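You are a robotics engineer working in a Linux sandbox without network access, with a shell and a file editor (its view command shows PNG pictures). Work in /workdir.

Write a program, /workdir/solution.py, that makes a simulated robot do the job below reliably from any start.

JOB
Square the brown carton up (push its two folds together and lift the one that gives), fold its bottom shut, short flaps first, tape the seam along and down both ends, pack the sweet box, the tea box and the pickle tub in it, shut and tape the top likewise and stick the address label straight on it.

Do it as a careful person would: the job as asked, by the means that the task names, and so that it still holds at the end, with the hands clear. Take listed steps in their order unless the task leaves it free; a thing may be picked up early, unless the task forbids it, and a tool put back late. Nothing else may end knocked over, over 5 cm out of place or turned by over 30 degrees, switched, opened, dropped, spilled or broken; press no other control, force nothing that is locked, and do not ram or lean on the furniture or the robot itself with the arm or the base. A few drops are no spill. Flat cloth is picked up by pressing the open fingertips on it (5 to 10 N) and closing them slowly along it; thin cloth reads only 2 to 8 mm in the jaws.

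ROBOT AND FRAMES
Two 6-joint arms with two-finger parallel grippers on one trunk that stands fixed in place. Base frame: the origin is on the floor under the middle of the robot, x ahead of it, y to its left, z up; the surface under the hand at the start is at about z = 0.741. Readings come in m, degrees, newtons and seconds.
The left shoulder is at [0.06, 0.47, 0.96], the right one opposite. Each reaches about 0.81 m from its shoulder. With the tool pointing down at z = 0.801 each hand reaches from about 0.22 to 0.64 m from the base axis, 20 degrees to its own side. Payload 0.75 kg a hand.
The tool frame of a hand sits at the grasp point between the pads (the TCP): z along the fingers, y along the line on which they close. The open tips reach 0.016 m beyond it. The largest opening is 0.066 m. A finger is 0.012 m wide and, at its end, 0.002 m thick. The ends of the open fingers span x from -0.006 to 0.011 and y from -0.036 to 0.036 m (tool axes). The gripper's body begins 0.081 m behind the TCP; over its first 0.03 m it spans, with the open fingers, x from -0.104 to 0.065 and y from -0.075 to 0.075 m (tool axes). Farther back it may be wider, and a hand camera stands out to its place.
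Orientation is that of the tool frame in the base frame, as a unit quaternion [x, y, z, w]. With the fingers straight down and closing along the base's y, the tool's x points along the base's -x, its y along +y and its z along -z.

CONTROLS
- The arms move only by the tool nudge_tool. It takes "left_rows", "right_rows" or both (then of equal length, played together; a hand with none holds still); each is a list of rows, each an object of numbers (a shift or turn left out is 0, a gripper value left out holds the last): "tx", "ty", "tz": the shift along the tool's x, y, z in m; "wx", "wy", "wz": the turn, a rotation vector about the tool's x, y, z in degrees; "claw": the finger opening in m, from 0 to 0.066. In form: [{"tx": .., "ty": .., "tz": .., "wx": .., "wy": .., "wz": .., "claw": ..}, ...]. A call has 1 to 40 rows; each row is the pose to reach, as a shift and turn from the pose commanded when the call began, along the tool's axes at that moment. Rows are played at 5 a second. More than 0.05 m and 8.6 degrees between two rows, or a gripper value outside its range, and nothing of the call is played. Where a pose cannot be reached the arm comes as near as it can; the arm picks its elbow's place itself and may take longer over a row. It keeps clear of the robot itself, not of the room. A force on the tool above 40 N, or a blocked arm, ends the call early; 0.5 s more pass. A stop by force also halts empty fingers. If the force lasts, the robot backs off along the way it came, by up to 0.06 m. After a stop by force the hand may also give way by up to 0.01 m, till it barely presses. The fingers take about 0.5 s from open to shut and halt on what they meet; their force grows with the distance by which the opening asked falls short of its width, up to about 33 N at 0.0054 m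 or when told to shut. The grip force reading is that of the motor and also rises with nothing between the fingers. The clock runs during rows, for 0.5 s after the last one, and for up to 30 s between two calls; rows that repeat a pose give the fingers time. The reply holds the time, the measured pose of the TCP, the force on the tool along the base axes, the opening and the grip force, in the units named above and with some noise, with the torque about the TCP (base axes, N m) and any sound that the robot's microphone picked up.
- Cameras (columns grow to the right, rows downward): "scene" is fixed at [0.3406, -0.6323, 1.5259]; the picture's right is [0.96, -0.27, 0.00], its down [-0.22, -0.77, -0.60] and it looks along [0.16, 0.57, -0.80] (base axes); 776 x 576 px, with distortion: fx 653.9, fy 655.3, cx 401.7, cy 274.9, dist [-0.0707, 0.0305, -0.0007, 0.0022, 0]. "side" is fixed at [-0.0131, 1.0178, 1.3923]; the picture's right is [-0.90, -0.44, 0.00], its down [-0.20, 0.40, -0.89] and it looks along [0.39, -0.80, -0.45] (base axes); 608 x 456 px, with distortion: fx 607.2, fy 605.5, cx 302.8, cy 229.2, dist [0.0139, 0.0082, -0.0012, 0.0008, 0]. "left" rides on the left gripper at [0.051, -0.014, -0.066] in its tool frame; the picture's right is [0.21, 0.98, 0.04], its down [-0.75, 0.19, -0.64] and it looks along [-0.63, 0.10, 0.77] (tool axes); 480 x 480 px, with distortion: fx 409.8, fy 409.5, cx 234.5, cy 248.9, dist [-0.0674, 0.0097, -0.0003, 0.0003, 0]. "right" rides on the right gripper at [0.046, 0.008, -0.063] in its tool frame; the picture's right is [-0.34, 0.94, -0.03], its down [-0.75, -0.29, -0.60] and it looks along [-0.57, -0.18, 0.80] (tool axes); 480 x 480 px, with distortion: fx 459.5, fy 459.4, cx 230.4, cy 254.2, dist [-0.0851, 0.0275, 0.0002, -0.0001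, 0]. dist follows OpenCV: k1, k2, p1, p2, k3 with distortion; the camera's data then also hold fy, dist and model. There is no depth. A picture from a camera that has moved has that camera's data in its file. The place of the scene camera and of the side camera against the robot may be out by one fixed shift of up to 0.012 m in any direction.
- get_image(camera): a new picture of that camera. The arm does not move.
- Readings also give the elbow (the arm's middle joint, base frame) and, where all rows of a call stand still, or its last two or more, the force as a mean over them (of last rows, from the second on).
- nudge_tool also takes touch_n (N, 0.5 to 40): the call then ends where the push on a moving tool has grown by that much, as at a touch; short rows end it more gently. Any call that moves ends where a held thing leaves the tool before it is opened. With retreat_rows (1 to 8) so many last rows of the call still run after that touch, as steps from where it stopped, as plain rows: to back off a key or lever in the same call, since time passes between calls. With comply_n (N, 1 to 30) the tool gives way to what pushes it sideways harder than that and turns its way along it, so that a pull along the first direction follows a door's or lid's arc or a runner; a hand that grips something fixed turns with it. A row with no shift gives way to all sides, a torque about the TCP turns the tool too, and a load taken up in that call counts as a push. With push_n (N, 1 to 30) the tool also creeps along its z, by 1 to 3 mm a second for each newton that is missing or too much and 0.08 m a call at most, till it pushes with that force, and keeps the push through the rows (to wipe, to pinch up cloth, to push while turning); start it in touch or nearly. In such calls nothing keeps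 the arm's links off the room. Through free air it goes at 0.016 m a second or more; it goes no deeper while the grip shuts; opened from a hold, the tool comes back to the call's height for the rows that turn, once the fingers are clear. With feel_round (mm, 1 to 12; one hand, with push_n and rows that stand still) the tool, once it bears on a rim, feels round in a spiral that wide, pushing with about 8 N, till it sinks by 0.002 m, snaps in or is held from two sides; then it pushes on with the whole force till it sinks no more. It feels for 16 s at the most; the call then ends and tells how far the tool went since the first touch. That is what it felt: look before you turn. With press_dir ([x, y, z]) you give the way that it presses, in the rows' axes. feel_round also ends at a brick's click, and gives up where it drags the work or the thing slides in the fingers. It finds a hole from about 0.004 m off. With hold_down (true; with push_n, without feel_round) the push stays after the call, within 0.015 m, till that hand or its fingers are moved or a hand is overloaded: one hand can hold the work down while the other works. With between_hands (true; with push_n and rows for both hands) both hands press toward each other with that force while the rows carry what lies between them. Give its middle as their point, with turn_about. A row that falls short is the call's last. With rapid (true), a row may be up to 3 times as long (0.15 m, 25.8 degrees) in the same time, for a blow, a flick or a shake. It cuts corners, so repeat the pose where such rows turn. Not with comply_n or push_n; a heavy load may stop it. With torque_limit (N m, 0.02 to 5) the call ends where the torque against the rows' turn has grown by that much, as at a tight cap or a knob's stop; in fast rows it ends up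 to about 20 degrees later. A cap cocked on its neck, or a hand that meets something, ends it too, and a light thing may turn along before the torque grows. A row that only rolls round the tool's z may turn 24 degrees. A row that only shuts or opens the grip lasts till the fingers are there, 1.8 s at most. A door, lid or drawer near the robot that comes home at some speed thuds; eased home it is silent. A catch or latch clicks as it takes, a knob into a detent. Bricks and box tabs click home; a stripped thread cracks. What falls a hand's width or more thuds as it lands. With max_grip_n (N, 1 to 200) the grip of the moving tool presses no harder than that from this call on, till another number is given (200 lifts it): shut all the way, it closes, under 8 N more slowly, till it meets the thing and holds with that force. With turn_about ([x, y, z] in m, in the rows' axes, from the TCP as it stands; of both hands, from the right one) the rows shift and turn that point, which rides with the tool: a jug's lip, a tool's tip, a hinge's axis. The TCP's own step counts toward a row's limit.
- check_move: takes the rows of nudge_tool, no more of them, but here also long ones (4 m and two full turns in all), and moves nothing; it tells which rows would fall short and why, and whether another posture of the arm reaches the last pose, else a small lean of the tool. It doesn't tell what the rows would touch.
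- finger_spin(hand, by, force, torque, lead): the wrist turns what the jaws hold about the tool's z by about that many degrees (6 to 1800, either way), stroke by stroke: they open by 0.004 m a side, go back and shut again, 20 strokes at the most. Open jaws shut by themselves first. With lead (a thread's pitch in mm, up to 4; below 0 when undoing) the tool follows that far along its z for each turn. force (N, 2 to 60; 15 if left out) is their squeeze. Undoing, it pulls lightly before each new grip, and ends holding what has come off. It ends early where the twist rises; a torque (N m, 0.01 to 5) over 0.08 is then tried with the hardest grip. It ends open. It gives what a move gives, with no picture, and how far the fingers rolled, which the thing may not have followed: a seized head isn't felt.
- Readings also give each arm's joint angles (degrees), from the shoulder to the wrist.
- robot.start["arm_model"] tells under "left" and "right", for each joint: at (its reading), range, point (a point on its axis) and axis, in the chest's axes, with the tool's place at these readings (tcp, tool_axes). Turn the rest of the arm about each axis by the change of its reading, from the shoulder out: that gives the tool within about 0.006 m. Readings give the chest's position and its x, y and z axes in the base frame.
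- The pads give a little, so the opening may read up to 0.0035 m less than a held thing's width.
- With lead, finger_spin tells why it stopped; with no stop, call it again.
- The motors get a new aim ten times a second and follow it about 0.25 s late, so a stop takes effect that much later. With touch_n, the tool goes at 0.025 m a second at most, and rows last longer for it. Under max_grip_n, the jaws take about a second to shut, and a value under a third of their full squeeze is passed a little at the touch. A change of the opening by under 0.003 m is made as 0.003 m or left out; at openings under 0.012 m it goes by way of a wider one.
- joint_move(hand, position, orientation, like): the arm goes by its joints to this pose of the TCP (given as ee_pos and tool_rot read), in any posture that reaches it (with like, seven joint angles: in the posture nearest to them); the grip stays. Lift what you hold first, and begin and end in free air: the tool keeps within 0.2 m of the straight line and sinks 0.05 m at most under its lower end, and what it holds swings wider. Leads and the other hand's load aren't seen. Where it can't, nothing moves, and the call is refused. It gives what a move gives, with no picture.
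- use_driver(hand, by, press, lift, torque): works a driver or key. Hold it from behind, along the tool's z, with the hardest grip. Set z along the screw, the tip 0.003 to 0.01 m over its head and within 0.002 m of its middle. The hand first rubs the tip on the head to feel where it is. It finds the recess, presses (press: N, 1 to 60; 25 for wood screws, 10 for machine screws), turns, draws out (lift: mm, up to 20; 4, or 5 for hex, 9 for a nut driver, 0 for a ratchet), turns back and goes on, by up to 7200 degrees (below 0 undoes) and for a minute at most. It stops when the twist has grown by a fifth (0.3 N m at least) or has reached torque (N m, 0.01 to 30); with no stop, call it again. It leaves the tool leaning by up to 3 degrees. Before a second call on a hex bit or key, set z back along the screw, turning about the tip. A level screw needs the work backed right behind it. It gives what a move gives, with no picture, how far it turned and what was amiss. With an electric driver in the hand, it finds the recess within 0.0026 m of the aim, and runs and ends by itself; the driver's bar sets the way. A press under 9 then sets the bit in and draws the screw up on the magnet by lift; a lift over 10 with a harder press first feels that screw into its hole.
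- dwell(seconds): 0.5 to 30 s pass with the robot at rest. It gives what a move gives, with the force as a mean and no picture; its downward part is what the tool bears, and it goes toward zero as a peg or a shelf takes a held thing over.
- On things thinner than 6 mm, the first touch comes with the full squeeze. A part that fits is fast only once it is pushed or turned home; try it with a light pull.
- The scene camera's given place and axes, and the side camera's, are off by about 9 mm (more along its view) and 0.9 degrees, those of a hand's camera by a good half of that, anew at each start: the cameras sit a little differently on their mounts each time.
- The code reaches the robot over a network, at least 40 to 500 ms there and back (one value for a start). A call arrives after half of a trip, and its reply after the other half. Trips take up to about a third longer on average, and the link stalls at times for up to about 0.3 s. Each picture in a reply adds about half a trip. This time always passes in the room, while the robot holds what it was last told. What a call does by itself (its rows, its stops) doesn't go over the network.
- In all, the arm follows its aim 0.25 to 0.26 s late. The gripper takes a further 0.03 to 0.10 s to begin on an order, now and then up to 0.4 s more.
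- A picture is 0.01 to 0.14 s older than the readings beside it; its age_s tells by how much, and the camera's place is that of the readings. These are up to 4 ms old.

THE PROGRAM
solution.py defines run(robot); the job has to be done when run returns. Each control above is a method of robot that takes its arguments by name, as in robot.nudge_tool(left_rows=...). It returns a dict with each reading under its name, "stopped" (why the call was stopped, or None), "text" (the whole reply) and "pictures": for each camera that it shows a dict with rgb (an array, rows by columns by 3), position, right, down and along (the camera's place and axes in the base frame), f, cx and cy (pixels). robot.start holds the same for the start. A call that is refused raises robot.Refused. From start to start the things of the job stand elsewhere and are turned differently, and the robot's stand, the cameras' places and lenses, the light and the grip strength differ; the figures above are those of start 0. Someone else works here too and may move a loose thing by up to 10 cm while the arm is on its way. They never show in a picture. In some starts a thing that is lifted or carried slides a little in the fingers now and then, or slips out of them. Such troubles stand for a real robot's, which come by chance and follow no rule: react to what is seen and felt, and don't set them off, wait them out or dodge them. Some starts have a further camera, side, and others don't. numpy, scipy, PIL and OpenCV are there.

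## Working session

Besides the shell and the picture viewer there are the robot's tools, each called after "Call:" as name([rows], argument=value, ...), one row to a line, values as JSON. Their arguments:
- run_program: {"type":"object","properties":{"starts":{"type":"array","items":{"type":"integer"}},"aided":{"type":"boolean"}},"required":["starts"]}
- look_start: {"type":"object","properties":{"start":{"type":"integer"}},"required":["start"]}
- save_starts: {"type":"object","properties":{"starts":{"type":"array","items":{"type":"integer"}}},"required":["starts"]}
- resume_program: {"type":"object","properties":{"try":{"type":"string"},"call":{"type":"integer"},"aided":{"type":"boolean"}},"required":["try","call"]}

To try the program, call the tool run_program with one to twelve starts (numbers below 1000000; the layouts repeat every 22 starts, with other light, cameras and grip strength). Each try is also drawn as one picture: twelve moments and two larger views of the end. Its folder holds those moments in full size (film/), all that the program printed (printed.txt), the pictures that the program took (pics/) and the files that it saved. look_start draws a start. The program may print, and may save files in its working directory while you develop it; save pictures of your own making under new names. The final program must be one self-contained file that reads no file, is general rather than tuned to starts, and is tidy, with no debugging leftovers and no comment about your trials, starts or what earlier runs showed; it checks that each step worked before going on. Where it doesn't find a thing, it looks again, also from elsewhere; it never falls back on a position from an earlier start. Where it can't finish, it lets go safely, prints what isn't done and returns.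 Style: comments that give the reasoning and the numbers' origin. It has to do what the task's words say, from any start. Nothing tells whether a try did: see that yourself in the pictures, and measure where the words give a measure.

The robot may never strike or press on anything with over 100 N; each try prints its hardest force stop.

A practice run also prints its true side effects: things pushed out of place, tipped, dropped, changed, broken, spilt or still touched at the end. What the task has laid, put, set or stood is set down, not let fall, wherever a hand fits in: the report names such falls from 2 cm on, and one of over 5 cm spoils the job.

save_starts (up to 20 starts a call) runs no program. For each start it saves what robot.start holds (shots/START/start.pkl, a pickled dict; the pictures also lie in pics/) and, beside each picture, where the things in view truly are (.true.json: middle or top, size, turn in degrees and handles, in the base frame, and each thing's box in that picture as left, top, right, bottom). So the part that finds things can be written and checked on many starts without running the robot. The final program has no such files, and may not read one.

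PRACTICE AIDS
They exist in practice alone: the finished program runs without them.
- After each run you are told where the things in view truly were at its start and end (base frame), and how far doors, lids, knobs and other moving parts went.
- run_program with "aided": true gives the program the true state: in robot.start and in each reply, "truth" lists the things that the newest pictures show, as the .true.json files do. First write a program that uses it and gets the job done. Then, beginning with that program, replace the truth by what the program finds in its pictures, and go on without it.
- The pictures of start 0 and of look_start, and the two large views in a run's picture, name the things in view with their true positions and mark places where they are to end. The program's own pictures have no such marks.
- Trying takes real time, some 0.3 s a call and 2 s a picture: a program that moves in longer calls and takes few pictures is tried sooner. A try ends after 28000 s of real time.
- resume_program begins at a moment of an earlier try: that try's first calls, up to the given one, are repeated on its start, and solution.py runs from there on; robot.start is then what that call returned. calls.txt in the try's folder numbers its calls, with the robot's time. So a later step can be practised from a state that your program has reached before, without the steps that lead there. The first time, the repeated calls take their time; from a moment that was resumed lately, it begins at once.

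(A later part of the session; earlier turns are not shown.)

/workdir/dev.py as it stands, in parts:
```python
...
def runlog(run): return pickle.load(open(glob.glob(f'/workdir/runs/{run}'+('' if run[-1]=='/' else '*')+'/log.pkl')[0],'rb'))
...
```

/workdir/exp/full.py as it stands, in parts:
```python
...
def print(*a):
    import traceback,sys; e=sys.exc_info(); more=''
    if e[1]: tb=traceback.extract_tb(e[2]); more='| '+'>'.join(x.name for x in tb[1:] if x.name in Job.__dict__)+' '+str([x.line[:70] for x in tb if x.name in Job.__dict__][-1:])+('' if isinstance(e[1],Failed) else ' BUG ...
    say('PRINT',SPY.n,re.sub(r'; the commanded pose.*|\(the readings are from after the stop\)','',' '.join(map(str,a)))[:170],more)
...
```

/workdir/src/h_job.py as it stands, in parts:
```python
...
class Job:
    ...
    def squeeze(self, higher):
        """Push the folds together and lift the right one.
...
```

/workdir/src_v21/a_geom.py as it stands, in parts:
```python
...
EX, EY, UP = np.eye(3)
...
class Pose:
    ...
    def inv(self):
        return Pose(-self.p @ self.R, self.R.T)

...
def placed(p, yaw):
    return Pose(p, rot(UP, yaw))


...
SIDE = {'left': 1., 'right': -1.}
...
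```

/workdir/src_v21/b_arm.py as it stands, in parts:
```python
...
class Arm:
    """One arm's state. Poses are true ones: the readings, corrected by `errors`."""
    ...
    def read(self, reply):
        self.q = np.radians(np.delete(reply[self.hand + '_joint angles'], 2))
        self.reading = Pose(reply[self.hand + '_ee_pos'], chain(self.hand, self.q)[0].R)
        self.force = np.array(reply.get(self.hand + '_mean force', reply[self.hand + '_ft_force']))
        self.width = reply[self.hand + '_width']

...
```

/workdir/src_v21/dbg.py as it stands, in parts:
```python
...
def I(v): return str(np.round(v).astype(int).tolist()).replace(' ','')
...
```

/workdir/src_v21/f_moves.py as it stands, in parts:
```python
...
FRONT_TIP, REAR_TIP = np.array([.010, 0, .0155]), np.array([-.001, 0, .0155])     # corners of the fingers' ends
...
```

```bash
cd /workdir && cat src/g_plan.py
```

```text
# ======================================================================== where to work

GRID = np.array([.02, .02, 7.5])        # steps between the spots that are tried: x, y and turn


class Plan:
    """The spots on the table at which the stages of the job are within reach and have room.

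    The goods do not count as obstacles: those that are in the way are put aside.
    """

    def __init__(self, bench):
        self.bench, self.body = bench, bench.body
        self.loose = [*CARD, *(good.name for good in bench.goods)]
        self.swept = []             # boxes that the hands and the carton will pass through
        self.offset = np.zeros(3)   # of the grid of spots, in its steps

    def spots(self, x, y, yaw, spans=(.12, .2, 30)):
        """Spots round the given one, the nearest first."""
        steps = itertools.product(*(range(-n, n + 1) for n in np.round(spans / GRID).astype(int)))
        return [placed((x + dx, y + dy, self.bench.height), yaw + turn) for dx, dy, turn in (sorted(steps, key=norm) + self.offset) * GRID]

    def room_for(self, boxes):
        return self.body.solids(without=['table', *self.loose]).distance(np.concatenate([box.skin(.04) for box in boxes])).min()

    def stands_free(self, boxes, overhang, gap):
        return min((self.bench.table.inv() @ box.skin(.04))[:, 0].min() for box in boxes) > -overhang and self.room_for(boxes) > gap

    def check_way(self, shapes):
        if not all(self.room_for(shape.boxes()) > .008 for shape in shapes[::-1]):
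            raise NoRoom('something is in the way of the carton')
        return shapes

    def passage(self, carton, spot):
        """The standing carton's way to the spot. It swerves only if it gains room by that."""
        ways = [travelling(carton, standing(spot, carton.corner, carton.upper), swerve) for swerve in (0, .015, .03, .045)]
        return max(ways, key=lambda way: min(self.room_for([box for shape in way for box in shape.boxes()]), .025))

    def trial(self, cartons, moves, overhang, gap):
        """What is swept if the carton takes these shapes and the hands make these moves; None where they cannot."""
        swept = [box for carton in cartons for box in carton.boxes()]
        if not self.stands_free(swept, overhang, gap):
            return None
        self.body.things['carton'] = swept
        try:
            paths = [(move, self.body.choose(move, self.loose[1:], alone=True, enough=.006)[0]) for move in moves]
        except Failed:
            return None
        return lambda: swept + [box for move, path in paths for q in path for box in
                                arm_boxes(move.hand, q, move.opening) + [b.moved(chain(move.hand, q)[0]) for b in move.load]]

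    def find(self, what, spots, cartons, moves, overhang, gap=.012):
        """Among the first spots that will do, the one from which the carton may stray farthest.

        Where that is less than 5 mm, spots between those of the grid are tried as well.
        """
        def will_do(spot):
            return self.trial(cartons(spot), moves(spot), overhang, gap)

        def forgives(spot, play):
            slips = [placed((x * play, y * play, 0), 0) @ spot @ placed((0, 0, 0), 300 * x * y * play) for x in (1, -1) for y in (1, -1)]
            return not play or all(self.trial(cartons(spot), moves(slip), overhang, gap + play) for slip in slips)

        def beside(spot):
            x, y, turn = self.body.chance.uniform(-.6, .6, 3) * GRID
            return spot @ placed((x, y, 0), turn)

        def roomiest(candidates, plays):
            found = None
            for spot in candidates:
                while plays and forgives(spot, plays[0]):
                    found, plays = spot, plays[1:]
                if not plays:
                    break
            return found

        first, again = itertools.tee(itertools.islice(filter(will_do, spots), 30))
        best = roomiest(first, [.005, .01, .014])
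        if best is None:
            tight = list(again)
            best = roomiest(itertools.chain(tight, filter(will_do, map(beside, (tight * 60)[:60]))), [0, .002, .004, .006])
        if best is None:
            raise Failed(f'there is no room on the table to {what}')
        self.swept += will_do(best)()
        return best

    def shutting(self, lid, rest):
        yield far_short(lid)
        yield steadying(lid)
        yield taping(lid, self.bench.gun)
        yield from (near_short(lid), wringing(lid, rest), far_long(lid, wrung(rest)), near_long(lid, rest))

    def squaring(self, spot):
        yield creasing(bent(spot, 90).lid)
        yield from (raising(None, spot), bending(spot))
        yield carrying(self.check_way(self.passage(bent(spot, 90), self.bottom)))

    def opening(self, spot, lifting):
        flat = self.bench.carton
        lying = flat.at(spot @ FLAT_MIDDLE.inv())
        self.check_way(marching(lying, self.bend, OPENED))
        yield from (popping(lying), stopping(lying), lifting(flat.at(lying.pose, OPENED), self.bend))
        yield from (dragging(flat, spot, hand) for hand in SIDE if not lies_at(flat, spot))

    def filling(self, spot):
        carton = standing(spot, upper=TOP)
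        self.check_way(tumbling(standing(self.bottom), carton))
        yield from (packing(carton.lid, good, place, least=0.) for good, place in zip(self.bench.goods, (1, -1, 0)))
        yield from (splaying(carton.lid, hand) for hand in SIDE)
        yield from (turning(standing(self.bottom), carton, hand) for hand in SIDE)

    def finishing(self, spot):
        carton = standing(spot, upper=TOP)
        yield from self.shutting(carton.lid, -45)
        yield carrying(self.check_way(self.passage(standing(self.fill, upper=TOP), spot)))
        carton.flaps = dict.fromkeys(carton.flaps, 90.)
        self.body.things['carton'] = carton.boxes()
        yield taking_label(self.bench.label, carton.lid, lambda move: self.body.can(move, self.loose[1:]))

    def make(self):
        """A spot that suits one stage may leave no room for a later one. Then the next attempt starts from other spots."""
        flat, self.swept = self.bench.carton, []
        try:
            self.find_spots()
        finally:
            self.bench.enter_carton(flat)
            self.offset = self.body.chance.uniform(-1.5, 1.5, 3)
        self.keep_out = Solids([b for b in self.swept if b.pose.p[2] - np.abs(b.pose.R[2]) @ b.half < self.bench.height + .07])

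    def find_spots(self):
        """The searches start where both arms reach best, with the seam pointing at the left shoulder."""
        bench, flat = self.bench, self.bench.carton
        x = max(.4, (bench.table @ [0, -bench.table.p[1], 0])[0] + .14)
        self.bottom = self.find('shut the bottom', self.spots(x, -.06, -25), lambda s: [standing(s)], lambda s: self.shutting(standing(s).lid, 0), .02)
        self.bend = self.find('square the carton', self.spots(x, -.06, -65), lambda s: [bent(s, c) for c in (33, 90, 135)], self.squaring, .02)
        for lifting in (raising, rearing):
            with suppress(Failed if lifting is raising else ()):
                self.flat = self.find('open the carton', [flat.pose @ FLAT_MIDDLE] + self.spots(x + .04, -.16, -72),
                                      lambda s: [flat.at(pose) for pose in sliding(flat, s)[2:]], lambda s: self.opening(s, lifting), .07, .002)
                break
        self.fill = self.find('fill the carton', self.spots(x - .02, -.02, -10), lambda s: [splayed(s)], self.filling, .035, .008)
        self.top = self.find('shut the top', self.spots(x, -.04, -25), lambda s: [standing(s, upper=TOP)], self.finishing, .02)

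    def at_hand(self, good, pose):
        """Whether a good that lies so is out of the way, and the left hand can take it while the carton stands to be filled.

        More is asked of a new place than of the present one, as the good will not come to lie exactly there.
        """
        gap, steepest = (.012, 75) if pose is good.pose else (.02, 78)
        if self.keep_out.distance(skin_of(good.boxes(pose))).min() < gap:
            return False
        self.body.things['carton'] = splayed(self.fill.shifted(.01 * EY)).boxes()
        handy = all(self.body.can(taking(good, pose, 'left', dip)) for dip in (steepest, PACKING_DIPS[-1]))
        self.bench.enter_carton(self.bench.carton)
        return handy
```

```bash
cd /workdir && ./py an/calls.py 103_start404/ 197 232 both | grep -v " g " | cut -c1-170; echo; ./py an/calls.py 103_start360/ 292 312 both tub tea| grep -v " g "| cut -c1-220; grep -h "^bottom" runs/103*/log.txt
```

```text
198 j l0 [284,-58,783] F[3,-5,-4] w0 r0 [363,-407,779] F[-4,0,2] w66 C[303,-138,743] y-77 t0 w2 [0,0,0,0]  
199 n l4 [284,-58,783] F[3,-5,-4] w66 r0 [364,-407,778] F[-4,0,2] w66 C[303,-138,743] y-77 t0 w2 [0,0,0,0]  
200 j l0 [297,-4,781] F[0,1,-3] w66 r0 [364,-407,778] F[-5,1,2] w66 C[303,-138,743] y-77 t0 w2 [0,0,?,0]  
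201 n l3 [299,-6,754] F[0,2,2] w66 r3 [364,-408,751] F[-3,0,3] w66 C[303,-138,743] y-77 t0 w2 [0,0,?,0]  
202 n l2 [298,-5,751] F[-1,3,2] w66 r2 [364,-408,751] F[-2,1,3] w66 C[303,-138,743] y-77 t0 w2 [0,0,?,0]  
203 n l5 [298,-2,739] F[-3,4,18] w66 r5 [364,-408,745] F[-2,-2,23] w66 C[303,-138,743] y-77 t0 w2 [0,0,?,0]  
204 n l0 [297,-2,739] F[-4,7,19] w66 r2 [364,-410,749] F[0,0,-2] w66 C[303,-138,743] y-77 t0 w2 [0,0,?,0]  
205 n l0 [297,-2,739] F[-5,6,20] w66 r2 [364,-400,749] F[2,-1,-5] w66 C[303,-138,743] y-77 t0 w2 [0,0,?,0]  
206 n l0 [297,-2,739] F[-3,6,21] w66 r2 [361,-393,749] F[3,0,-2] w66 C[303,-138,743] y-77 t0 w2 [0,0,?,0]  
207 n l0 [297,-2,739] F[-4,7,20] w66 r2 [359,-386,749] F[5,-1,-4] w66 C[302,-134,743] y-77 t0 w2 [0,0,?,0]  
208 n l0 [297,-2,739] F[-4,5,20] w66 r2 [358,-378,749] F[4,0,-4] w66 C[301,-126,743] y-77 t0 w2 [0,0,?,0]  
209 n l28 [297,-2,739] F[-4,9,16] w65 r28 [359,-353,874] F[5,-28,6] w66 C[299,-120,779] y-77 t20 w2 [3,0,?,0]  
210 n l12 [297,-1,739] F[0,-2,-1] w66 r12 [370,-401,855] F[-1,1,2] w66 C[304,-126,743] y-75 t0 w2 [-1,0,1,?]  
211 n l4 [293,14,796] F[2,-8,-3] w66 r4 [373,-420,912] F[1,1,-4] w66 C[304,-126,743] y-75 t0 w2 [-1,0,1,?]  
212 j l0 [255,-72,985] F[0,0,-3] w66 r0 [373,-420,912] F[0,1,-3] w66 C[304,-126,743] y-75 t0 w2 [-1,0,1,0]  
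213 d l0 [254,-73,986] F[-1,0,-4] w66 r0 [373,-420,912] F[0,1,-3] w66 C[304,-126,743] y-75 t0 w2 [-1,0,1,0]  
215 j l0 [255,-73,986] F[-1,0,-3] w66 r0 [204,-327,982] F[3,0,1] w66 C[304,-126,743] y-75 t0 w2 [-1,0,1,0]  
216 d l0 [255,-73,986] F[-1,0,-3] w66 r0 [204,-326,982] F[3,-1,1] w66 C[304,-126,743] y-75 t0 w2 [-1,0,1,0]  
219 j l0 [255,-73,986] F[-1,1,-3] w66 r0 [373,-392,778] F[-4,0,2] w66 C[304,-126,743] y-75 t0 w2 [-1,0,1,0]  
220 j l0 [296,7,784] F[1,0,2] w66 r0 [374,-392,778] F[-4,-1,2] w66 C[304,-126,743] y-75 t0 w2 [-1,0,?,0]  
221 n l3 [295,7,752] F[1,0,2] w66 r3 [377,-392,752] F[0,0,2] w66 C[304,-126,743] y-75 t0 w2 [-1,0,?,0]  
222 n l2 [295,7,751] F[1,-1,2] w66 r2 [373,-392,750] F[2,0,2] w66 C[304,-126,743] y-75 t0 w2 [-1,0,?,0]  
223 n l5 [293,12,739] F[-3,8,18] w66 r5 [371,-393,745] F[1,-4,22] w66 C[304,-126,743] y-75 t0 w2 [-1,0,?,0]  
224 n l0 [293,13,739] F[-5,8,19] w66 r2 [369,-393,745] F[0,0,-4] w66 C[304,-126,743] y-75 t0 w2 [-1,0,?,0]  
225 n l0 [293,13,739] F[-5,9,20] w66 r2 [370,-384,746] F[-1,-1,-3] w66 C[304,-126,743] y-75 t0 w2 [-1,0,?,0]  
226 n l0 [293,13,739] F[-5,9,20] w66 r2 [369,-376,747] F[0,-2,-2] w66 C[304,-126,743] y-75 t0 w2 [-1,0,?,0]  
227 n l0 [293,13,739] F[-5,9,19] w66 r2 [369,-369,747] F[0,-1,-3] w66 C[301,-120,743] y-75 t0 w2 [-1,0,?,0]  
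228 n l0 [293,13,739] F[-4,10,20] w66 r2 [368,-361,748] F[5,-1,-4] w66 C[300,-112,743] y-75 t0 w2 [-1,0,?,0]  
229 n l28 [293,12,740] F[-4,11,19] w65 r28 [368,-336,872] F[6,-25,4] w65 C[296,-106,778] y-76 t19 w2 [5,0,?,0]  
230 n l12 [293,13,740] F[2,-5,-3] w66 r12 [383,-384,854] F[0,1,2] w66 C[302,-110,743] y-73 t0 w2 [-1,0,1,?]  
231 n l4 [288,27,798] F[4,-6,-3] w66 r4 [386,-403,911] F[-1,1,-2] w66 C[302,-110,743] y-73 t0 w2 [-1,0,1,?]  
232 j l0 [254,-53,984] F[-7,9,-2] w66 r0 [386,-403,911] F[0,0,-3] w66 C[302,-110,743] y-73 t0 w2 [-1,0,1,0]  

292 j l0 [268,-147,788] F[-5,12,2] w0 r0 [233,-619,990] F[3,-1,1] w66 C[351,-248,743] y-106 t0 w2 [0,?,0,0] tub[288,-42,764] y-104 t0 tea[413,8,761] y146 t0  
293 n l0 [273,-146,788] F[-5,12,1] w0 r4 [233,-619,990] F[4,-1,1] w0 C[351,-248,743] y-106 t0 w2 [0,?,0,0] tub[288,-42,764] y-104 t0 tea[413,8,761] y146 t0  
294 j l0 [273,-146,788] F[-5,11,1] w0 r0 [380,-499,787] F[-5,0,2] w0 C[351,-248,743] y-106 t0 w2 [0,?,0,0] tub[288,-42,764] y-104 t0 tea[413,8,761] y146 t0  
295 n l7 [274,-146,751] F[-4,9,16] w0 r7 [383,-498,755] F[-4,0,21] w0 C[351,-247,743] y-106 t0 w2 [0,?,0,0] tub[288,-42,764] y-104 t0 tea[413,8,761] y146 t0  
296 n l21 [250,-13,751] F[0,-7,8] w0 r21 [467,-313,755] F[-7,-8,15] w0 C[355,-86,743] y-87 t0 w2 [0,?,0,0] tub[284,40,764] y-96 t0 tea[404,45,761] y179 t0  
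297 n l5 [250,-12,788] F[0,-3,-4] w0 r5 [467,-313,788] F[0,-2,-4] w0 C[355,-86,743] y-87 t0 w2 [0,?,0,0] tub[284,41,764] y-96 t0 tea[404,46,761] y179 t0  
298 n l0 [250,-12,788] F[0,-2,-4] w0 r4 [467,-312,788] F[0,-1,-4] w66 C[355,-86,743] y-87 t0 w2 [0,?,0,0] tub[284,41,764] y-96 t0 tea[404,46,761] y179 t0  
299 j l0 [250,-12,788] F[0,-3,-3] w0 r0 [256,-277,984] F[2,4,0] w66 C[355,-86,743] y-87 t0 w2 [0,?,0,0] tub[284,41,764] y-96 t0 tea[404,46,761] y179 t0  
300 d l0 [250,-12,788] F[0,-2,-3] w0 r0 [256,-277,984] F[2,4,1] w66 C[355,-86,743] y-87 t0 w2 [0,?,0,0] tub[284,41,764] y-96 t0 tea[404,46,761] y179 t0  
303 j l0 [250,-12,788] F[1,-1,-4] w0 r0 [408,-203,947] F[-4,-3,0] w66 C[355,-86,743] y-87 t0 w2 [0,?,0,0] tub[284,41,764] y-96 t0 tea[404,46,761] y179 t0  
304 j l0 [250,-12,788] F[1,-2,-3] w0 r0 [368,-367,779] F[-6,0,0] w66 C[355,-86,743] y-87 t0 w2 [0,?,0,0] tub[284,41,764] y-96 t0 tea[404,46,761] y179 t0  
305 n l4 [250,-11,788] F[0,-1,-3] w66 r0 [368,-367,779] F[-5,0,1] w66 C[355,-86,743] y-87 t0 w2 [0,?,0,0] tub[284,41,764] y-96 t0 tea[404,46,761] y179 t0  
306 j l0 [439,28,899] F[1,0,-4] w66 r0 [368,-367,779] F[-4,1,1] w66 C[355,-86,743] y-87 t0 w2 [0,?,0,0] tub[284,41,764] y-96 t0 tea[404,46,761] y179 t0  
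307 j l0 [379,39,786] F[1,0,2] w66 r0 [368,-367,779] F[-3,-1,1] w66 C[355,-86,743] y-87 t0 w2 [0,?,0,0] tub[284,41,764] y-96 t0 tea[404,46,761] y179 t0  
308 n l3 [387,32,781] F[-9,11,26] w66 r3 [370,-367,752] F[1,-1,2] w66 C[358,-93,743] y-89 t0 w2 [0,?,0,0] tub[284,41,764] y-96 t0 tea[412,37,760] y179 t0  
309 n l2 [390,28,780] F[-4,6,32] w66 r2 [369,-367,750] F[0,0,2] w66 C[359,-96,743] y-90 t0 w2 [0,?,0,0] tub[284,41,764] y-96 t0 tea[415,33,760] y178 t0  
310 n l5 [390,27,781] F[-1,0,4] w66 r5 [367,-367,745] F[0,1,-2] w66 C[359,-97,743] y-90 t0 w2 [0,?,0,0] tub[284,41,764] y-96 t0 tea[416,32,760] y178 t0  stopped in row 3 (left hand): the force on the tool passed its limi
311 n l0 [390,27,781] F[0,0,4] w66 r2 [367,-367,745] F[-1,1,-2] w66 C[359,-97,743] y-90 t0 w2 [0,?,0,0] tub[284,41,764] y-96 t0 tea[416,32,761] y178 t0  
312 n l0 [390,27,781] F[0,0,3] w66 r4 [367,-367,745] F[-1,0,0] w66 C[359,-97,743] y-90 t0 w2 [0,?,0,0] tub[284,41,764] y-96 t0 tea[416,32,761] y178 t0  
bottom [360,-100,-32] bend [360,-60,-65] flat [420,-200,-72] fill [340,-20,5] top [380,-120,-40]
bottom [340,-40,-18] bend [360,-60,-65] flat [362,-158,-88] fill [360,40,-10] top [340,-120,-48]
bottom [340,-40,-18] bend [360,-60,-65] flat [360,-160,-87] fill [360,40,-10] top [340,-120,-48]
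bottom [340,-40,-18] bend [380,-40,-65] flat [360,-160,-87] fill [360,20,-10] top [340,-120,-48]
bottom [340,-40,-18] bend [360,-60,-65] flat [364,-134,-89] fill [360,40,-10] top [340,-160,-55]
bottom [400,-60,-25] bend [400,-60,-65] flat [440,-160,-72] fill [380,-20,5] top [400,-40,-25]
bottom [340,-60,-10] bend [360,-60,-65] flat [317,-209,-77] fill [360,60,-18] top [340,-160,-55]
bottom [441,-80,-32] bend [461,-60,-65] flat [501,-160,-72] fill [421,20,5] top [461,-40,-32]
```

```bash
cd /workdir && sed -n 110,224p src/h_job.py; ./py an/calls.py 103_start360/ 99 290 sweet | grep -v " g " | awk '{print $1,$2,$3,$4,$5,$6,$(NF-2),$(NF-1),$NF}' | awk '{k=$7 $8; if (k!=last) print; last=k}' | head -50
```

```text
    def set_down(self, arm, low):
        """Lower what the hand holds till it bears at the hand's pose `low`, and let go."""
        body = self.body
        body.move(arm, lifted(low, .012), step=.014)
        body.settle(arm)
        with suppress(Stopped):
            body.move(arm, lifted(low, -.002), step=.005)
        if arm.pose.p[2] > low.p[2] + .015:
            raise Failed(f'the {arm.holding.name} has caught on something')
        arm.carry(False)
        body.grip(arm, min(arm.width + .02, OPEN), max_grip_n=200)

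    def put_back(self, arm):
        thing = arm.holding
        pose, (over, low, *away) = thing.home
        self.body.begin(Move(arm.hand, arm.width, [(0, [over, low])], touches=['table'], least=-.01))
        self.set_down(arm, low)
        self.bench.enter(thing, pose)
        thing.home, arm.idle = None, True
        try:
            self.body.move(arm, away)
        except (OutOfReach, Stopped):
            self.withdraw(arm)

    def withdraw(self, arm):
        """Draw the hand back and up as far as the arm can. Unless it carries something, it opens a little first."""
        arm.idle = True
        with suppress(Failed):
            self.body.move(arm, arm.pose)
            if not arm.holding:
                self.body.grip(arm, min(arm.width + .025, OPEN), max_grip_n=200)
        for back, up in ((.03, 0), (.015, .05)):
            with suppress(Failed):
                self.body.move(arm, lifted(arm.aim.back(back), up), step=.012)

    def regain(self, thing, arm, trouble):
        """The hand has missed the thing or lost it. It backs off and looks for it."""
        print(f'{trouble}; trying again')
        self.withdraw(arm)
        with suppress(Failed):
            self.bench.seek(thing, arm)

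    def persist(self, thing, arm, action):
        for _ in range(3):
            try:
                return action()
            except Missed as trouble:
                self.regain(thing, arm, trouble)
        return action()

    # -------------------------------------------------------------------- the goods

    def take(self, good, arm, dip):
        body = self.body
        above, over, hold = self.approach(good, lambda: taking(good, good.pose, arm.hand, dip, LEANS))
        self.grasp(arm, good, hold, good.size[1], max_grip_n=GENTLE)
        good.size[:2] *= (arm.width + .001) / good.size[1]
        good.home = good.pose, (over, hold, over, above)
        arm.carry(good, good.boxes(good_hold(good, dip).inv()))
        del body.things[good.name]
        body.move(arm, [over, above])

    def put_aside(self, good, arm, suits):
        """Move the good to a free spot that suits; False if this arm cannot."""
        bench, body = self.bench, self.body
        others = body.solids(without=['table', good.name])
        room = np.minimum(np.minimum(self.plan.keep_out.distance(bench.places + .03 * UP), others.distance(bench.places)), .085)
        places = bench.places[np.argsort(.05 * np.linalg.norm(bench.places - good.pose.p, axis=1) - room)]
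        spots = [placed(p, azimuth(p - shoulder('left')) + turn) for p in places for turn in (0, 35, -35, 70)]
        spots = [spot for spot in spots if others.distance(skin_of(good.boxes(spot))).min() > .028
                 and (bench.table.inv() @ skin_of(good.boxes(spot)))[:, 0].min() > .01]
        for dip in filter(lambda dip: self.body.can(taking(good, good.pose, arm.hand, dip, LEANS)), TAKING_DIPS):
            for spot in filter(lambda spot: suits(good, spot) and self.body.can(taking(good, spot, arm.hand, dip)), spots):
                try:
                    self.take(good, arm, dip)
                    (above, over, low), = body.begin(taking(good, spot, arm.hand, dip))
                    body.move(arm, over)
                    self.set_down(arm, low)
                    bench.enter(good, spot)
                    body.move(arm, [over, above])
                    arm.idle = True
                except Missed as trouble:
                    self.regain(good, arm, trouble)
                return True
        return False

    def clear(self, only=None):
        """Put the goods where they are out of the way and the left hand can take them for packing."""
        def in_reach(good, pose):
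            return self.body.can(taking(good, pose, 'left', TAKING_DIPS[1]))

        goods = [only] if only else self.bench.goods
        for _ in range(10):
            self.bench.review(goods, self.left)
            waiting = [good for good in goods if not self.plan.at_hand(good, good.pose)]
            if not (any(self.put_aside(good, self.left, self.plan.at_hand) for good in waiting)
                    or any(self.put_aside(good, self.right, in_reach) for good in waiting if not in_reach(good, good.pose))):
                return

    def pack(self, good, place):
        self.persist(good, self.left, lambda: self.put_in(good, place))

    def part_packets(self, tub):
        """The empty fingers open where the tub is to stand, and so push the packets clear of that place."""
        body, arm = self.body, self.left
        (high, over, low), _ = body.begin(packing(self.bench.carton.lid, tub, 0))
        body.move(arm, over, claw=.012)
        body.settle(arm)
        with suppress(Stopped):
            body.move(arm, low, step=.014)
        body.play({arm: [arm.aim] * 8}, {arm: np.linspace(.012, OPEN, 8)})
        body.move(arm, [low.back(.025), over, high], step=.015)

    def put_in(self, good, place):
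101 j l0 [339,159,828] F[4,-4,-2] w66 sweet[340,116,759] y96 t0
110 n l4 [342,110,756] F[1,-1,1] w51 sweet[337,115,759] y95 t0
111 n l6 [340,162,824] F[5,-5,-4] w51 sweet[334,167,827] y96 t0
112 j l0 [506,214,826] F[-7,4,0] w51 sweet[498,220,830] y112 t0
113 n l4 [522,167,792] F[-7,5,0] w51 sweet[515,174,795] y112 t0
114 n l3 [524,166,769] F[-6,3,0] w51 sweet[516,173,772] y112 t0
115 n l2 [526,165,770] F[-7,5,1] w51 sweet[518,172,774] y112 t0
116 n l4 [526,165,757] F[-5,3,1] w51 sweet[519,172,761] y112 t0
117 n l4 [527,164,758] F[-5,3,2] w66 sweet[519,172,759] y112 t0
129 n l4 [526,164,758] F[-1,1,3] w51 sweet[518,171,759] y112 t0
130 n l6 [504,210,821] F[8,-4,-5] w51 sweet[496,218,822] y112 t0
131 j l0 [503,211,823] F[0,-1,-5] w51 sweet[495,218,824] y112 t1
132 n l4 [522,166,791] F[-8,5,0] w51 sweet[515,173,792] y112 t0
133 n l3 [523,166,769] F[-4,2,0] w51 sweet[515,173,770] y112 t0
134 n l2 [525,165,770] F[-8,5,0] w51 sweet[517,172,771] y112 t0
135 n l4 [526,165,758] F[-5,3,2] w51 sweet[518,172,759] y112 t0
149 n l6 [510,212,824] F[8,-4,-4] w51 sweet[501,220,825] y113 t0
150 j l0 [507,213,825] F[8,-4,-4] w51 sweet[499,221,826] y113 t0
151 n l4 [523,168,792] F[-8,5,-1] w51 sweet[515,176,792] y113 t0
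152 n l3 [525,168,770] F[-2,1,1] w51 sweet[517,176,771] y113 t0
153 n l2 [524,166,768] F[-8,4,-2] w51 sweet[516,175,769] y113 t0
154 n l4 [525,165,758] F[-8,5,3] w51 sweet[517,174,759] y113 t0
155 n l4 [525,164,758] F[-5,3,2] w66 sweet[517,173,759] y113 t0
167 n l4 [522,166,756] F[-7,4,2] w51 sweet[515,173,759] y112 t0
168 n l6 [507,212,822] F[7,-5,-4] w51 sweet[499,218,825] y112 t0
169 j l0 [506,212,825] F[9,-5,-4] w51 sweet[499,218,828] y112 t0
170 n l4 [524,168,791] F[-8,4,-1] w51 sweet[517,175,793] y112 t0
171 n l3 [527,167,772] F[1,-1,1] w51 sweet[520,174,774] y112 t1
172 n l2 [525,166,769] F[-2,1,0] w51 sweet[518,172,772] y112 t1
173 n l4 [525,165,756] F[-2,1,4] w51 sweet[518,171,759] y112 t0
186 n l4 [524,164,756] F[1,0,2] w51 sweet[517,171,759] y112 t0
187 n l6 [506,211,823] F[7,-5,-4] w51 sweet[498,217,826] y112 t0
188 j l0 [506,211,825] F[8,-3,-2] w51 sweet[498,218,828] y113 t0
189 n l4 [522,166,791] F[-8,5,0] w51 sweet[515,173,794] y112 t0
190 n l3 [525,165,771] F[0,1,0] w51 sweet[518,171,774] y112 t1
191 n l2 [525,165,769] F[-3,1,0] w51 sweet[517,172,771] y112 t0
192 n l4 [524,165,756] F[-8,6,6] w51 sweet[517,172,759] y112 t0
205 n l4 [523,164,756] F[2,-1,3] w51 sweet[516,172,759] y112 t0
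206 n l6 [506,212,822] F[8,-5,-4] w51 sweet[498,219,825] y112 t0
207 j l0 [504,212,823] F[2,-2,-5] w51 sweet[496,219,826] y112 t1
208 n l4 [521,166,790] F[-7,5,1] w51 sweet[514,174,793] y112 t0
209 n l3 [525,165,767] F[-4,2,1] w51 sweet[517,173,770] y113 t0
210 n l2 [523,165,769] F[-7,4,0] w51 sweet[516,173,772] y112 t0
211 n l4 [526,164,758] F[0,0,0] w51 sweet[518,172,760] y112 t0
212 n l4 [527,164,758] F[0,0,1] w66 sweet[519,172,759] y112 t0
224 n l4 [524,164,756] F[3,-1,2] w51 sweet[517,171,759] y112 t0
225 n l6 [505,208,824] F[7,-4,-4] w51 sweet[497,215,827] y112 t0
226 j l0 [504,211,824] F[3,-3,-5] w51 sweet[496,218,827] y112 t0
227 n l4 [523,166,792] F[-8,5,1] w51 sweet[516,173,795] y112 t0
228 n l3 [526,165,770] F[0,1,1] w51 sweet[519,172,773] y112 t0
```

```bash
cd /workdir && cat > an/squeeze.py <<'E'
"""./py an/squeeze.py RUNglob.. : the squeezes"""
from dev import *
for d in sorted(sum((glob.glob('runs/'+a) for a in sys.argv[1:]),[])):
    try: L=runlog(d[5:]+'/')
    except Exception as e: continue
    A={h:Arm(h) for h in SIDE}; k=0
    for i,e in enumerate(L):
        if e['kind']=='nudge_tool' and 24<=len(e['kw'].get('right_rows',[]))<=32 and 'left_rows' in e['kw'] and len(L[i-1]['kw'].get('right_rows',[]))==2 and 'left_rows' not in L[i-1]['kw']:
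            k+=1
            if k>6: break
            def st(e):
                for j,h in enumerate(SIDE): A[h].errors=e['errors'][j]; A[h].read(e['reply'])
                T={t['name']:t for t in e['reply'].get('truth') or []}; return T
            T=st(L[i-1]); c=T['brown carton']; P=placed(c['centre'],c['yaw']).inv()
            r,l=A['right'].pose,A['left'].pose
            s=f"{d[5:]} #{e['n']} C{I(np.array(c['centre'])*1e3)} y{c['yaw']:.0f} R "+' '.join(str(I(P@(r@(t+EY*y))*1e3)) for t in(FRONT_TIP,) for y in(.033,-.033))+f" x{I(P.R@r.R[:,0]*100)} L "+' '.join(str(I(P@(l@(t+EY*y))*1e3)) for t in(FRONT_TIP,) for y in(.033,-.033))+f" z{I(P.R@l.R[:,2]*100)}x{I(P.R@l.R[:,0]*100)}"
            T=st(e); print(s,'->',T['brown carton']['tilt'],T.get('brown carton left wall',{}).get('now'),I(A['right'].force))
E
./py an/squeeze.py '103*' '09[45]*' | cut -c1-220
```

```text
103_start306 #177 C[395,-125,733] y-73 R [245,34,3] [246,-32,3] x[-97,-2,24] L [-109,-38,1] [-110,28,0] z[37,0,-93]x[93,1,37] -> 0 57.5 [-1,-5,-2]
103_start316 #207 C[361,-79,744] y-89 R [257,36,8] [256,-30,7] x[-97,0,24] L [-115,33,-2] [-115,-33,-2] z[37,0,-93]x[-93,-1,-37] -> 0 59.5 [-2,-6,-1]
103_start338 #200 C[357,-77,744] y-87 R [258,35,8] [257,-31,8] x[-97,1,24] L [-113,35,-3] [-113,-31,-3] z[37,0,-93]x[-93,1,-37] -> 1 58.6 [0,-5,1]
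103_start382 #236 C[362,-52,743] y-90 R [258,36,8] [258,-30,8] x[-97,1,24] L [-114,35,-2] [-114,-31,-1] z[37,0,-93]x[-93,0,-37] -> 0 58.8 [-1,-4,-1]
103_start402 #155 C[419,-74,746] y-72 R [268,27,6] [266,-39,5] x[-97,3,24] L [-107,32,-1] [-107,-34,-1] z[37,-1,-93]x[-93,1,-37] -> 0 60.2 [1,-4,-1]
103_start404 #209 C[301,-126,743] y-77 R [253,32,7] [253,-34,7] x[-97,0,24] L [-140,52,-6] [-112,-8,-6] z[33,16,-93]x[-84,-40,-36] -> 20 2.0 [5,-28,6]
103_start404 #229 C[300,-112,743] y-75 R [253,34,6] [253,-32,6] x[-97,0,24] L [-141,54,-5] [-113,-6,-6] z[32,16,-93]x[-85,-39,-36] -> 19 2.0 [6,-25,4]
103_start404 #262 C[303,-122,743] y-79 R [253,34,9] [254,-32,9] x[-97,-1,24] L [-113,31,-6] [-113,-35,-5] z[36,0,-93]x[-93,-1,-36] -> 19 5.5 [3,-28,6]
103_start404 #282 C[300,-110,743] y-80 R [253,33,5] [253,-33,5] x[-97,0,25] L [-113,29,-6] [-113,-37,-6] z[37,0,-93]x[-93,0,-37] -> 20 2.0 [-1,-34,8]
103_start404 #315 C[299,-120,743] y-76 R [253,31,12] [253,-35,12] x[-97,1,24] L [-141,54,-5] [-113,-5,-6] z[32,15,-93]x[-85,-39,-36] -> 0 2.0 [-2,0,-4]
103_start404 #344 C[295,-115,743] y-73 R [253,31,7] [253,-35,8] x[-97,0,24] L [-140,55,-5] [-113,-5,-6] z[32,16,-93]x[-85,-39,-36] -> 20 2.0 [6,-26,3]
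103_start409 #154 C[469,-86,743] y-71 R [254,34,4] [254,-32,4] x[-97,0,24] L [-119,28,-2] [-118,-38,-2] z[37,0,-93]x[-93,-1,-37] -> 0 59.6 [1,-4,0]
```

```bash
cd /workdir && grep -n "left_rows.*right_rows\|28 rows\|28" runs/100_start404/calls.txt | head -5; sed -n 180,260p runs/100_start404/calls.txt | cut -c1-100 | awk 'NR%1==0' | head -90; ls runs/103_start404 runs/103_start404/film
```

```text
28:28 47.5 s joint_move
128:128 251.8 s nudge_tool
146:146 281.0 s nudge_tool
147:147 283.8 s nudge_tool
148:148 286.0 s nudge_tool
180 338.9 s nudge_tool
181 341.4 s joint_move
182 343.8 s nudge_tool
183 349.3 s nudge_tool
184 351.3 s nudge_tool
185 353.5 s nudge_tool
186 356.0 s joint_move
187 357.4 s dwell
188 357.9 s get_image
189 358.5 s get_image
190 361.3 s joint_move
191 363.5 s nudge_tool
192 365.1 s joint_move
193 366.7 s nudge_tool
194 368.0 s nudge_tool
195 369.9 s nudge_tool
196 371.3 s nudge_tool
197 372.6 s nudge_tool
198 374.0 s nudge_tool
199 375.6 s nudge_tool
200 376.9 s nudge_tool
201 383.3 s nudge_tool
202 386.1 s nudge_tool
203 387.8 s nudge_tool
204 389.9 s joint_move
205 391.4 s dwell
206 391.9 s get_image
207 394.4 s joint_move
208 395.8 s dwell
209 396.2 s get_image
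210 396.9 s get_image
211 400.6 s nudge_tool
212 402.3 s joint_move
213 404.5 s nudge_tool
214 407.0 s joint_move
215 410.3 s nudge_tool
216 412.6 s nudge_tool
217 414.7 s nudge_tool
218 416.9 s nudge_tool
219 418.7 s joint_move
220 420.2 s dwell
221 420.6 s get_image
222 421.3 s get_image
223 424.6 s joint_move
224 426.8 s nudge_tool
225 428.6 s joint_move
226 430.1 s nudge_tool
227 431.5 s nudge_tool
228 433.2 s nudge_tool
229 434.6 s nudge_tool
230 435.9 s nudge_tool
231 437.3 s nudge_tool
232 438.8 s nudge_tool
233 440.2 s nudge_tool
234 446.5 s nudge_tool
235 449.1 s nudge_tool
236 450.9 s nudge_tool
237 453.1 s joint_move
238 454.6 s dwell
239 455.1 s get_image
240 457.5 s joint_move
241 459.0 s dwell
242 459.4 s get_image
243 460.2 s get_image
244 464.5 s joint_move
245 466.9 s nudge_tool
246 469.4 s joint_move
247 471.4 s joint_move
248 474.0 s nudge_tool
249 476.7 s nudge_tool
250 478.7 s nudge_tool
251 485.5 s nudge_tool
252 487.4 s nudge_tool
253 490.9 s nudge_tool
254 493.2 s nudge_tool
255 495.3 s joint_move
256 496.8 s dwell
257 497.2 s get_image
258 499.4 s nudge_tool
259 501.0 s joint_move
260 503.7 s joint_move
runs/103_start404:
calls.txt
ck
ck_s0.pkl
ck_s1.pkl
ck_s2.pkl
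ck_s3.pkl
film
film.png
log.pkl
log.txt
p
pics
printed.txt
solution.py
tr

runs/103_start404/film:
00_0s.png
01_86s.png
02_168s.png
03_358s.png
04_545s.png
05_660s.png
06_884s.png
07_1022s.png
08_1161s.png
09_1276s.png
10_1362s.png
11_1476s.png
```

```bash
cd /workdir && ./py an/calls.py 103_start382/ 228 237 both | grep -v " g " | cut -c1-170; ./py an/calls.py 103_start338/ 192 201 both | grep -v " g " | cut -c1-170; ./py an/calls.py 103_start404/ 255 263 both | grep -v " g " | cut -c1-170; grep -n "def pressing" -A14 src/b_arm.py; grep -n "def creep" -A14 src/b_arm.py; sed -n 1,75p src/c_things.py
```

```text
228 n l3 [368,54,754] F[-2,2,3] w66 r3 [367,-338,752] F[1,2,2] w66 C[362,-58,743] y-90 t0 w2 [0,0,0,?]  
229 n l2 [368,53,754] F[1,0,2] w66 r2 [363,-339,750] F[2,1,2] w66 C[362,-58,743] y-90 t0 w2 [0,0,0,0]  
230 n l5 [364,57,743] F[-4,5,19] w65 r5 [362,-339,746] F[-2,-1,24] w66 C[362,-58,743] y-90 t0 w2 [0,0,0,0]  
231 n l0 [364,57,743] F[-6,7,20] w65 r2 [361,-341,748] F[3,1,-4] w66 C[362,-58,743] y-90 t0 w2 [0,0,0,0]  
232 n l0 [364,57,743] F[-6,7,20] w65 r2 [365,-332,752] F[-2,-2,-2] w66 C[362,-58,743] y-90 t0 w2 [0,0,0,?]  
233 n l0 [364,57,743] F[-5,6,20] w65 r2 [367,-325,753] F[-4,-2,2] w66 C[362,-58,743] y-90 t0 w2 [0,0,0,?]  
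234 n l0 [364,57,743] F[-6,7,20] w65 r2 [365,-318,750] F[-4,-2,2] w66 C[362,-54,743] y-89 t0 w2 [0,0,0,?]  
235 n l0 [364,57,743] F[-4,6,20] w65 r2 [365,-315,750] F[-5,-6,2] w66 C[362,-52,743] y-90 t0 w2 [0,0,0,?]  
236 n l28 [364,57,743] F[-2,6,15] w66 r28 [365,-246,874] F[-1,-4,-1] w66 C[362,-53,744] y-90 t0 w59 [0,0,0,?]  
237 n l9 [363,58,743] F[4,-4,-4] w66 r9 [364,-295,853] F[6,2,0] w66 C[356,-56,744] y-86 t1 w27 [0,0,?,0]  
192 n l3 [354,29,754] F[-2,3,3] w66 r3 [371,-364,752] F[0,0,2] w66 C[357,-82,743] y-87 t0 w2 [0,0,0,?]  
193 n l2 [354,29,753] F[-3,4,2] w66 r2 [372,-364,751] F[0,2,1] w66 C[357,-82,743] y-87 t0 w2 [0,0,0,?]  
194 n l5 [354,31,743] F[-2,4,18] w66 r5 [370,-365,745] F[-3,0,21] w66 C[357,-82,743] y-87 t0 w2 [0,0,0,0]  
195 n l0 [353,31,743] F[-3,5,18] w66 r2 [369,-366,748] F[1,0,-4] w66 C[357,-82,743] y-87 t0 w2 [0,0,0,0]  
196 n l0 [353,31,743] F[-3,6,20] w66 r2 [369,-357,750] F[-1,-1,-4] w66 C[357,-82,743] y-87 t0 w2 [0,0,0,0]  
197 n l0 [353,31,743] F[-3,5,19] w66 r2 [369,-350,751] F[-1,-2,-2] w66 C[357,-82,743] y-87 t0 w2 [0,0,0,0]  
198 n l0 [353,31,743] F[-3,5,19] w66 r2 [371,-342,751] F[-4,-2,2] w66 C[357,-79,743] y-87 t0 w2 [0,0,0,?]  
199 n l0 [354,31,743] F[-1,5,18] w66 r2 [372,-340,751] F[-3,-5,7] w66 C[357,-77,744] y-87 t0 w2 [0,0,0,?]  
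200 n l28 [353,31,743] F[-2,5,15] w66 r28 [367,-272,874] F[0,-5,1] w66 C[357,-79,744] y-87 t1 w59 [0,0,0,0]  
201 n l9 [355,31,743] F[3,-3,-2] w66 r9 [371,-321,853] F[3,2,-1] w66 C[352,-80,745] y-85 t1 w27 [0,0,?,0]  
255 n l2 [282,-22,751] F[0,0,2] w66 r2 [360,-406,750] F[3,0,1] w66 C[307,-135,743] y-78 t0 w2 [-1,0,1,?]  
256 n l5 [280,-17,739] F[-2,6,18] w65 r5 [358,-407,745] F[-2,0,22] w66 C[307,-135,743] y-78 t0 w2 [-1,0,1,0]  
257 n l0 [280,-17,739] F[-4,7,21] w65 r2 [356,-407,750] F[1,0,-4] w66 C[307,-135,743] y-78 t0 w2 [-1,0,1,0]  
258 n l0 [280,-17,739] F[-5,8,21] w65 r2 [357,-398,751] F[-1,-1,-3] w66 C[307,-135,743] y-78 t0 w2 [-1,0,1,0]  
259 n l0 [280,-17,739] F[-3,7,20] w65 r2 [358,-391,752] F[-1,-1,-4] w66 C[307,-135,743] y-78 t0 w2 [-1,0,1,0]  
260 n l0 [280,-17,739] F[-4,7,21] w65 r2 [359,-383,752] F[4,-1,-5] w66 C[305,-130,743] y-78 t0 w2 [-1,0,1,0]  
261 n l0 [280,-17,739] F[-4,7,21] w65 r2 [353,-376,751] F[4,0,-4] w66 C[303,-122,743] y-79 t0 w2 [-1,0,1,0]  
262 n l28 [280,-16,739] F[-4,13,17] w66 r28 [354,-349,877] F[3,-28,6] w66 C[300,-117,778] y-80 t19 w6 [2,0,-2,?]  
263 n l12 [280,-15,739] F[1,-4,-1] w66 r12 [363,-398,857] F[1,0,3] w66 C[303,-123,743] y-80 t0 w2 [0,0,0,?]  
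62:    def pressing(self, pose, force, at=TIP):
63-        """The aim under which the soft arm stays at `pose` while its point `at` exerts `force`."""
64-        q = self.solve(pose, self.flipped)
65-        if q is None:
66-            raise OutOfReach(f'the {self.hand} arm does not reach')
67-        return self.pose_at(q + GIVE * push_torques(self.hand, q, force, at))
68-
69-    def take_stock(self):
70-        """After a stop the robot orders the pose that it measures, and sags from there."""
71-        self.aim, self.aim_q, self.drag, self.trim = self.pose, self.q, np.zeros(6), np.zeros(3)
72-        self.order = self.order_for(self.q)
73-
74-    def follow(self, poses, flip):
75-        """Joint angles along the poses in one posture, or None where it does not reach them smoothly."""
76-        path = []
200:    def creep(self, arm, goal, stages=3):
201-        """Go straight to the goal in stages, and before each take out what the hand lies beside its line."""
202-        start, way = arm.aim, unit(goal.p - arm.aim.p)
203-        for k in range(1, stages + 1):
204-            off = arm.aim.p - arm.pose.p
205-            arm.trim = np.clip(arm.trim + .75 * (off - way * (off @ way)), -.012, .012)
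206-            self.move(arm, start.toward(goal, k / stages), step=.008)
207-
208-    def wait(self, seconds):
209-        self.note(self.robot.dwell(seconds=seconds))
210-
211-    def route(self, arm, goal, margin):
212-        """Joint angles to pass on the way to `goal`: none, or the shortest free one of many random detours."""
213-        solids, load, start = self.solids(arm), skin_of(arm.load), arm.q
214-        lever = np.array([.6, .6, .45, .2, .25, .14]) + (.1 if arm.load else 0)    # metres swept per radian


# ======================================================================== the things

# The carton is a stock size: inside length and width, board, flap length, gap beside a flap.
LENGTH, WIDTH, BOARD, FLAP, SLOT = .21, .15, .004, .075, .0035
FRONT, RIGHT, BACK, LEFT = range(4)
BOTTOM, TOP = -1, 1
SPAN = (LENGTH, WIDTH, LENGTH, WIDTH)
CREASE = (.0505, .0465, .0505, .0465)       # from mid-height; the short flaps fold under the long ones
END = LENGTH / 2 + BOARD                    # outside of an end wall, from the middle
LID = CREASE[FRONT] + BOARD / 2             # outside of the shut top or bottom


class Carton:
    """The carton's shape. Its pose is in the middle of the front wall's inside, the wall that
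    lies on the table at first: x to the right, y to the carton's top, z into the carton."""

    def __init__(self, pose, corner=2.):
        self.pose, self.corner = pose, corner           # corner: 2 degrees when flat, 90 when square
        self.flaps = {(k, end): 0. for k in range(4) for end in (BOTTOM, TOP)}

    def edge(self, k):
        """The middle of the crease at which wall k begins."""
        side = WIDTH * np.array([cosd(self.corner), 0, sind(self.corner)])
        return self.pose @ (EX * LENGTH * (.5 if k % 4 in (1, 2) else -.5) + side * (k % 4 > 1))

    @property
    def middle(self):
        return (self.edge(0) + self.edge(2)) / 2

    def wall(self, k):
        """x along the wall, y to the top, z inward."""
        a, b, y = self.edge(k), self.edge(k + 1), self.pose.R[:, 1]
        x = unit(b - a)
        z = np.cross(x, y)
        return Pose((a + b) / 2 - z * BOARD / 2, np.column_stack([x, y, z]))

    def flap(self, k, end, angle=None):
        """x along the crease, y from there along the flap, z to its inner side."""
        angle = self.flaps[k, end] if angle is None else angle
        return self.wall(k) @ Pose((0, end * CREASE[k], 0), np.diag([end, end, 1.]) @ rot(EX, angle))

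    def wall_box(self, k):
        return Box(self.wall(k), (-SPAN[k] / 2, SPAN[k] / 2), (-CREASE[k], CREASE[k]), (-BOARD / 2, BOARD / 2))

    def flap_box(self, k, end, angle=None):
        return Box(self.flap(k, end, angle), (SLOT - SPAN[k] / 2, SPAN[k] / 2 - SLOT), (0, FLAP), (-BOARD / 2, BOARD / 2))

    def boxes(self, without=()):
        return ([self.wall_box(k) for k in range(4) if k not in without]
                + [self.flap_box(*key) for key in self.flaps if key not in without])

    def at(self, pose, corner=None):
        moved = Carton(pose, corner or self.corner)
        moved.flaps = dict(self.flaps)
        return moved

    @property
    def stands(self):
        return abs(self.pose.R[2, 1]) > .5

    @property
    def upper(self):
        return TOP if self.pose.R[2, 1] > 0 else BOTTOM

    def covers(self, point):
        """Whether the point, seen from above, lies within the standing carton."""
        return (np.abs(self.lid.inv() @ [*point[:2], 0])[:2] < [LENGTH / 2, WIDTH / 2]).all()

    @property
    def upper_flaps(self):
        """In the order of folding: near and far short, far and near long."""
        return [(min(range(4), key=lambda k: self.wall(k).R[:, 2] @ self.lid.R @ side), self.upper) for side in (-EX, EX, EY, -EY)]
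```

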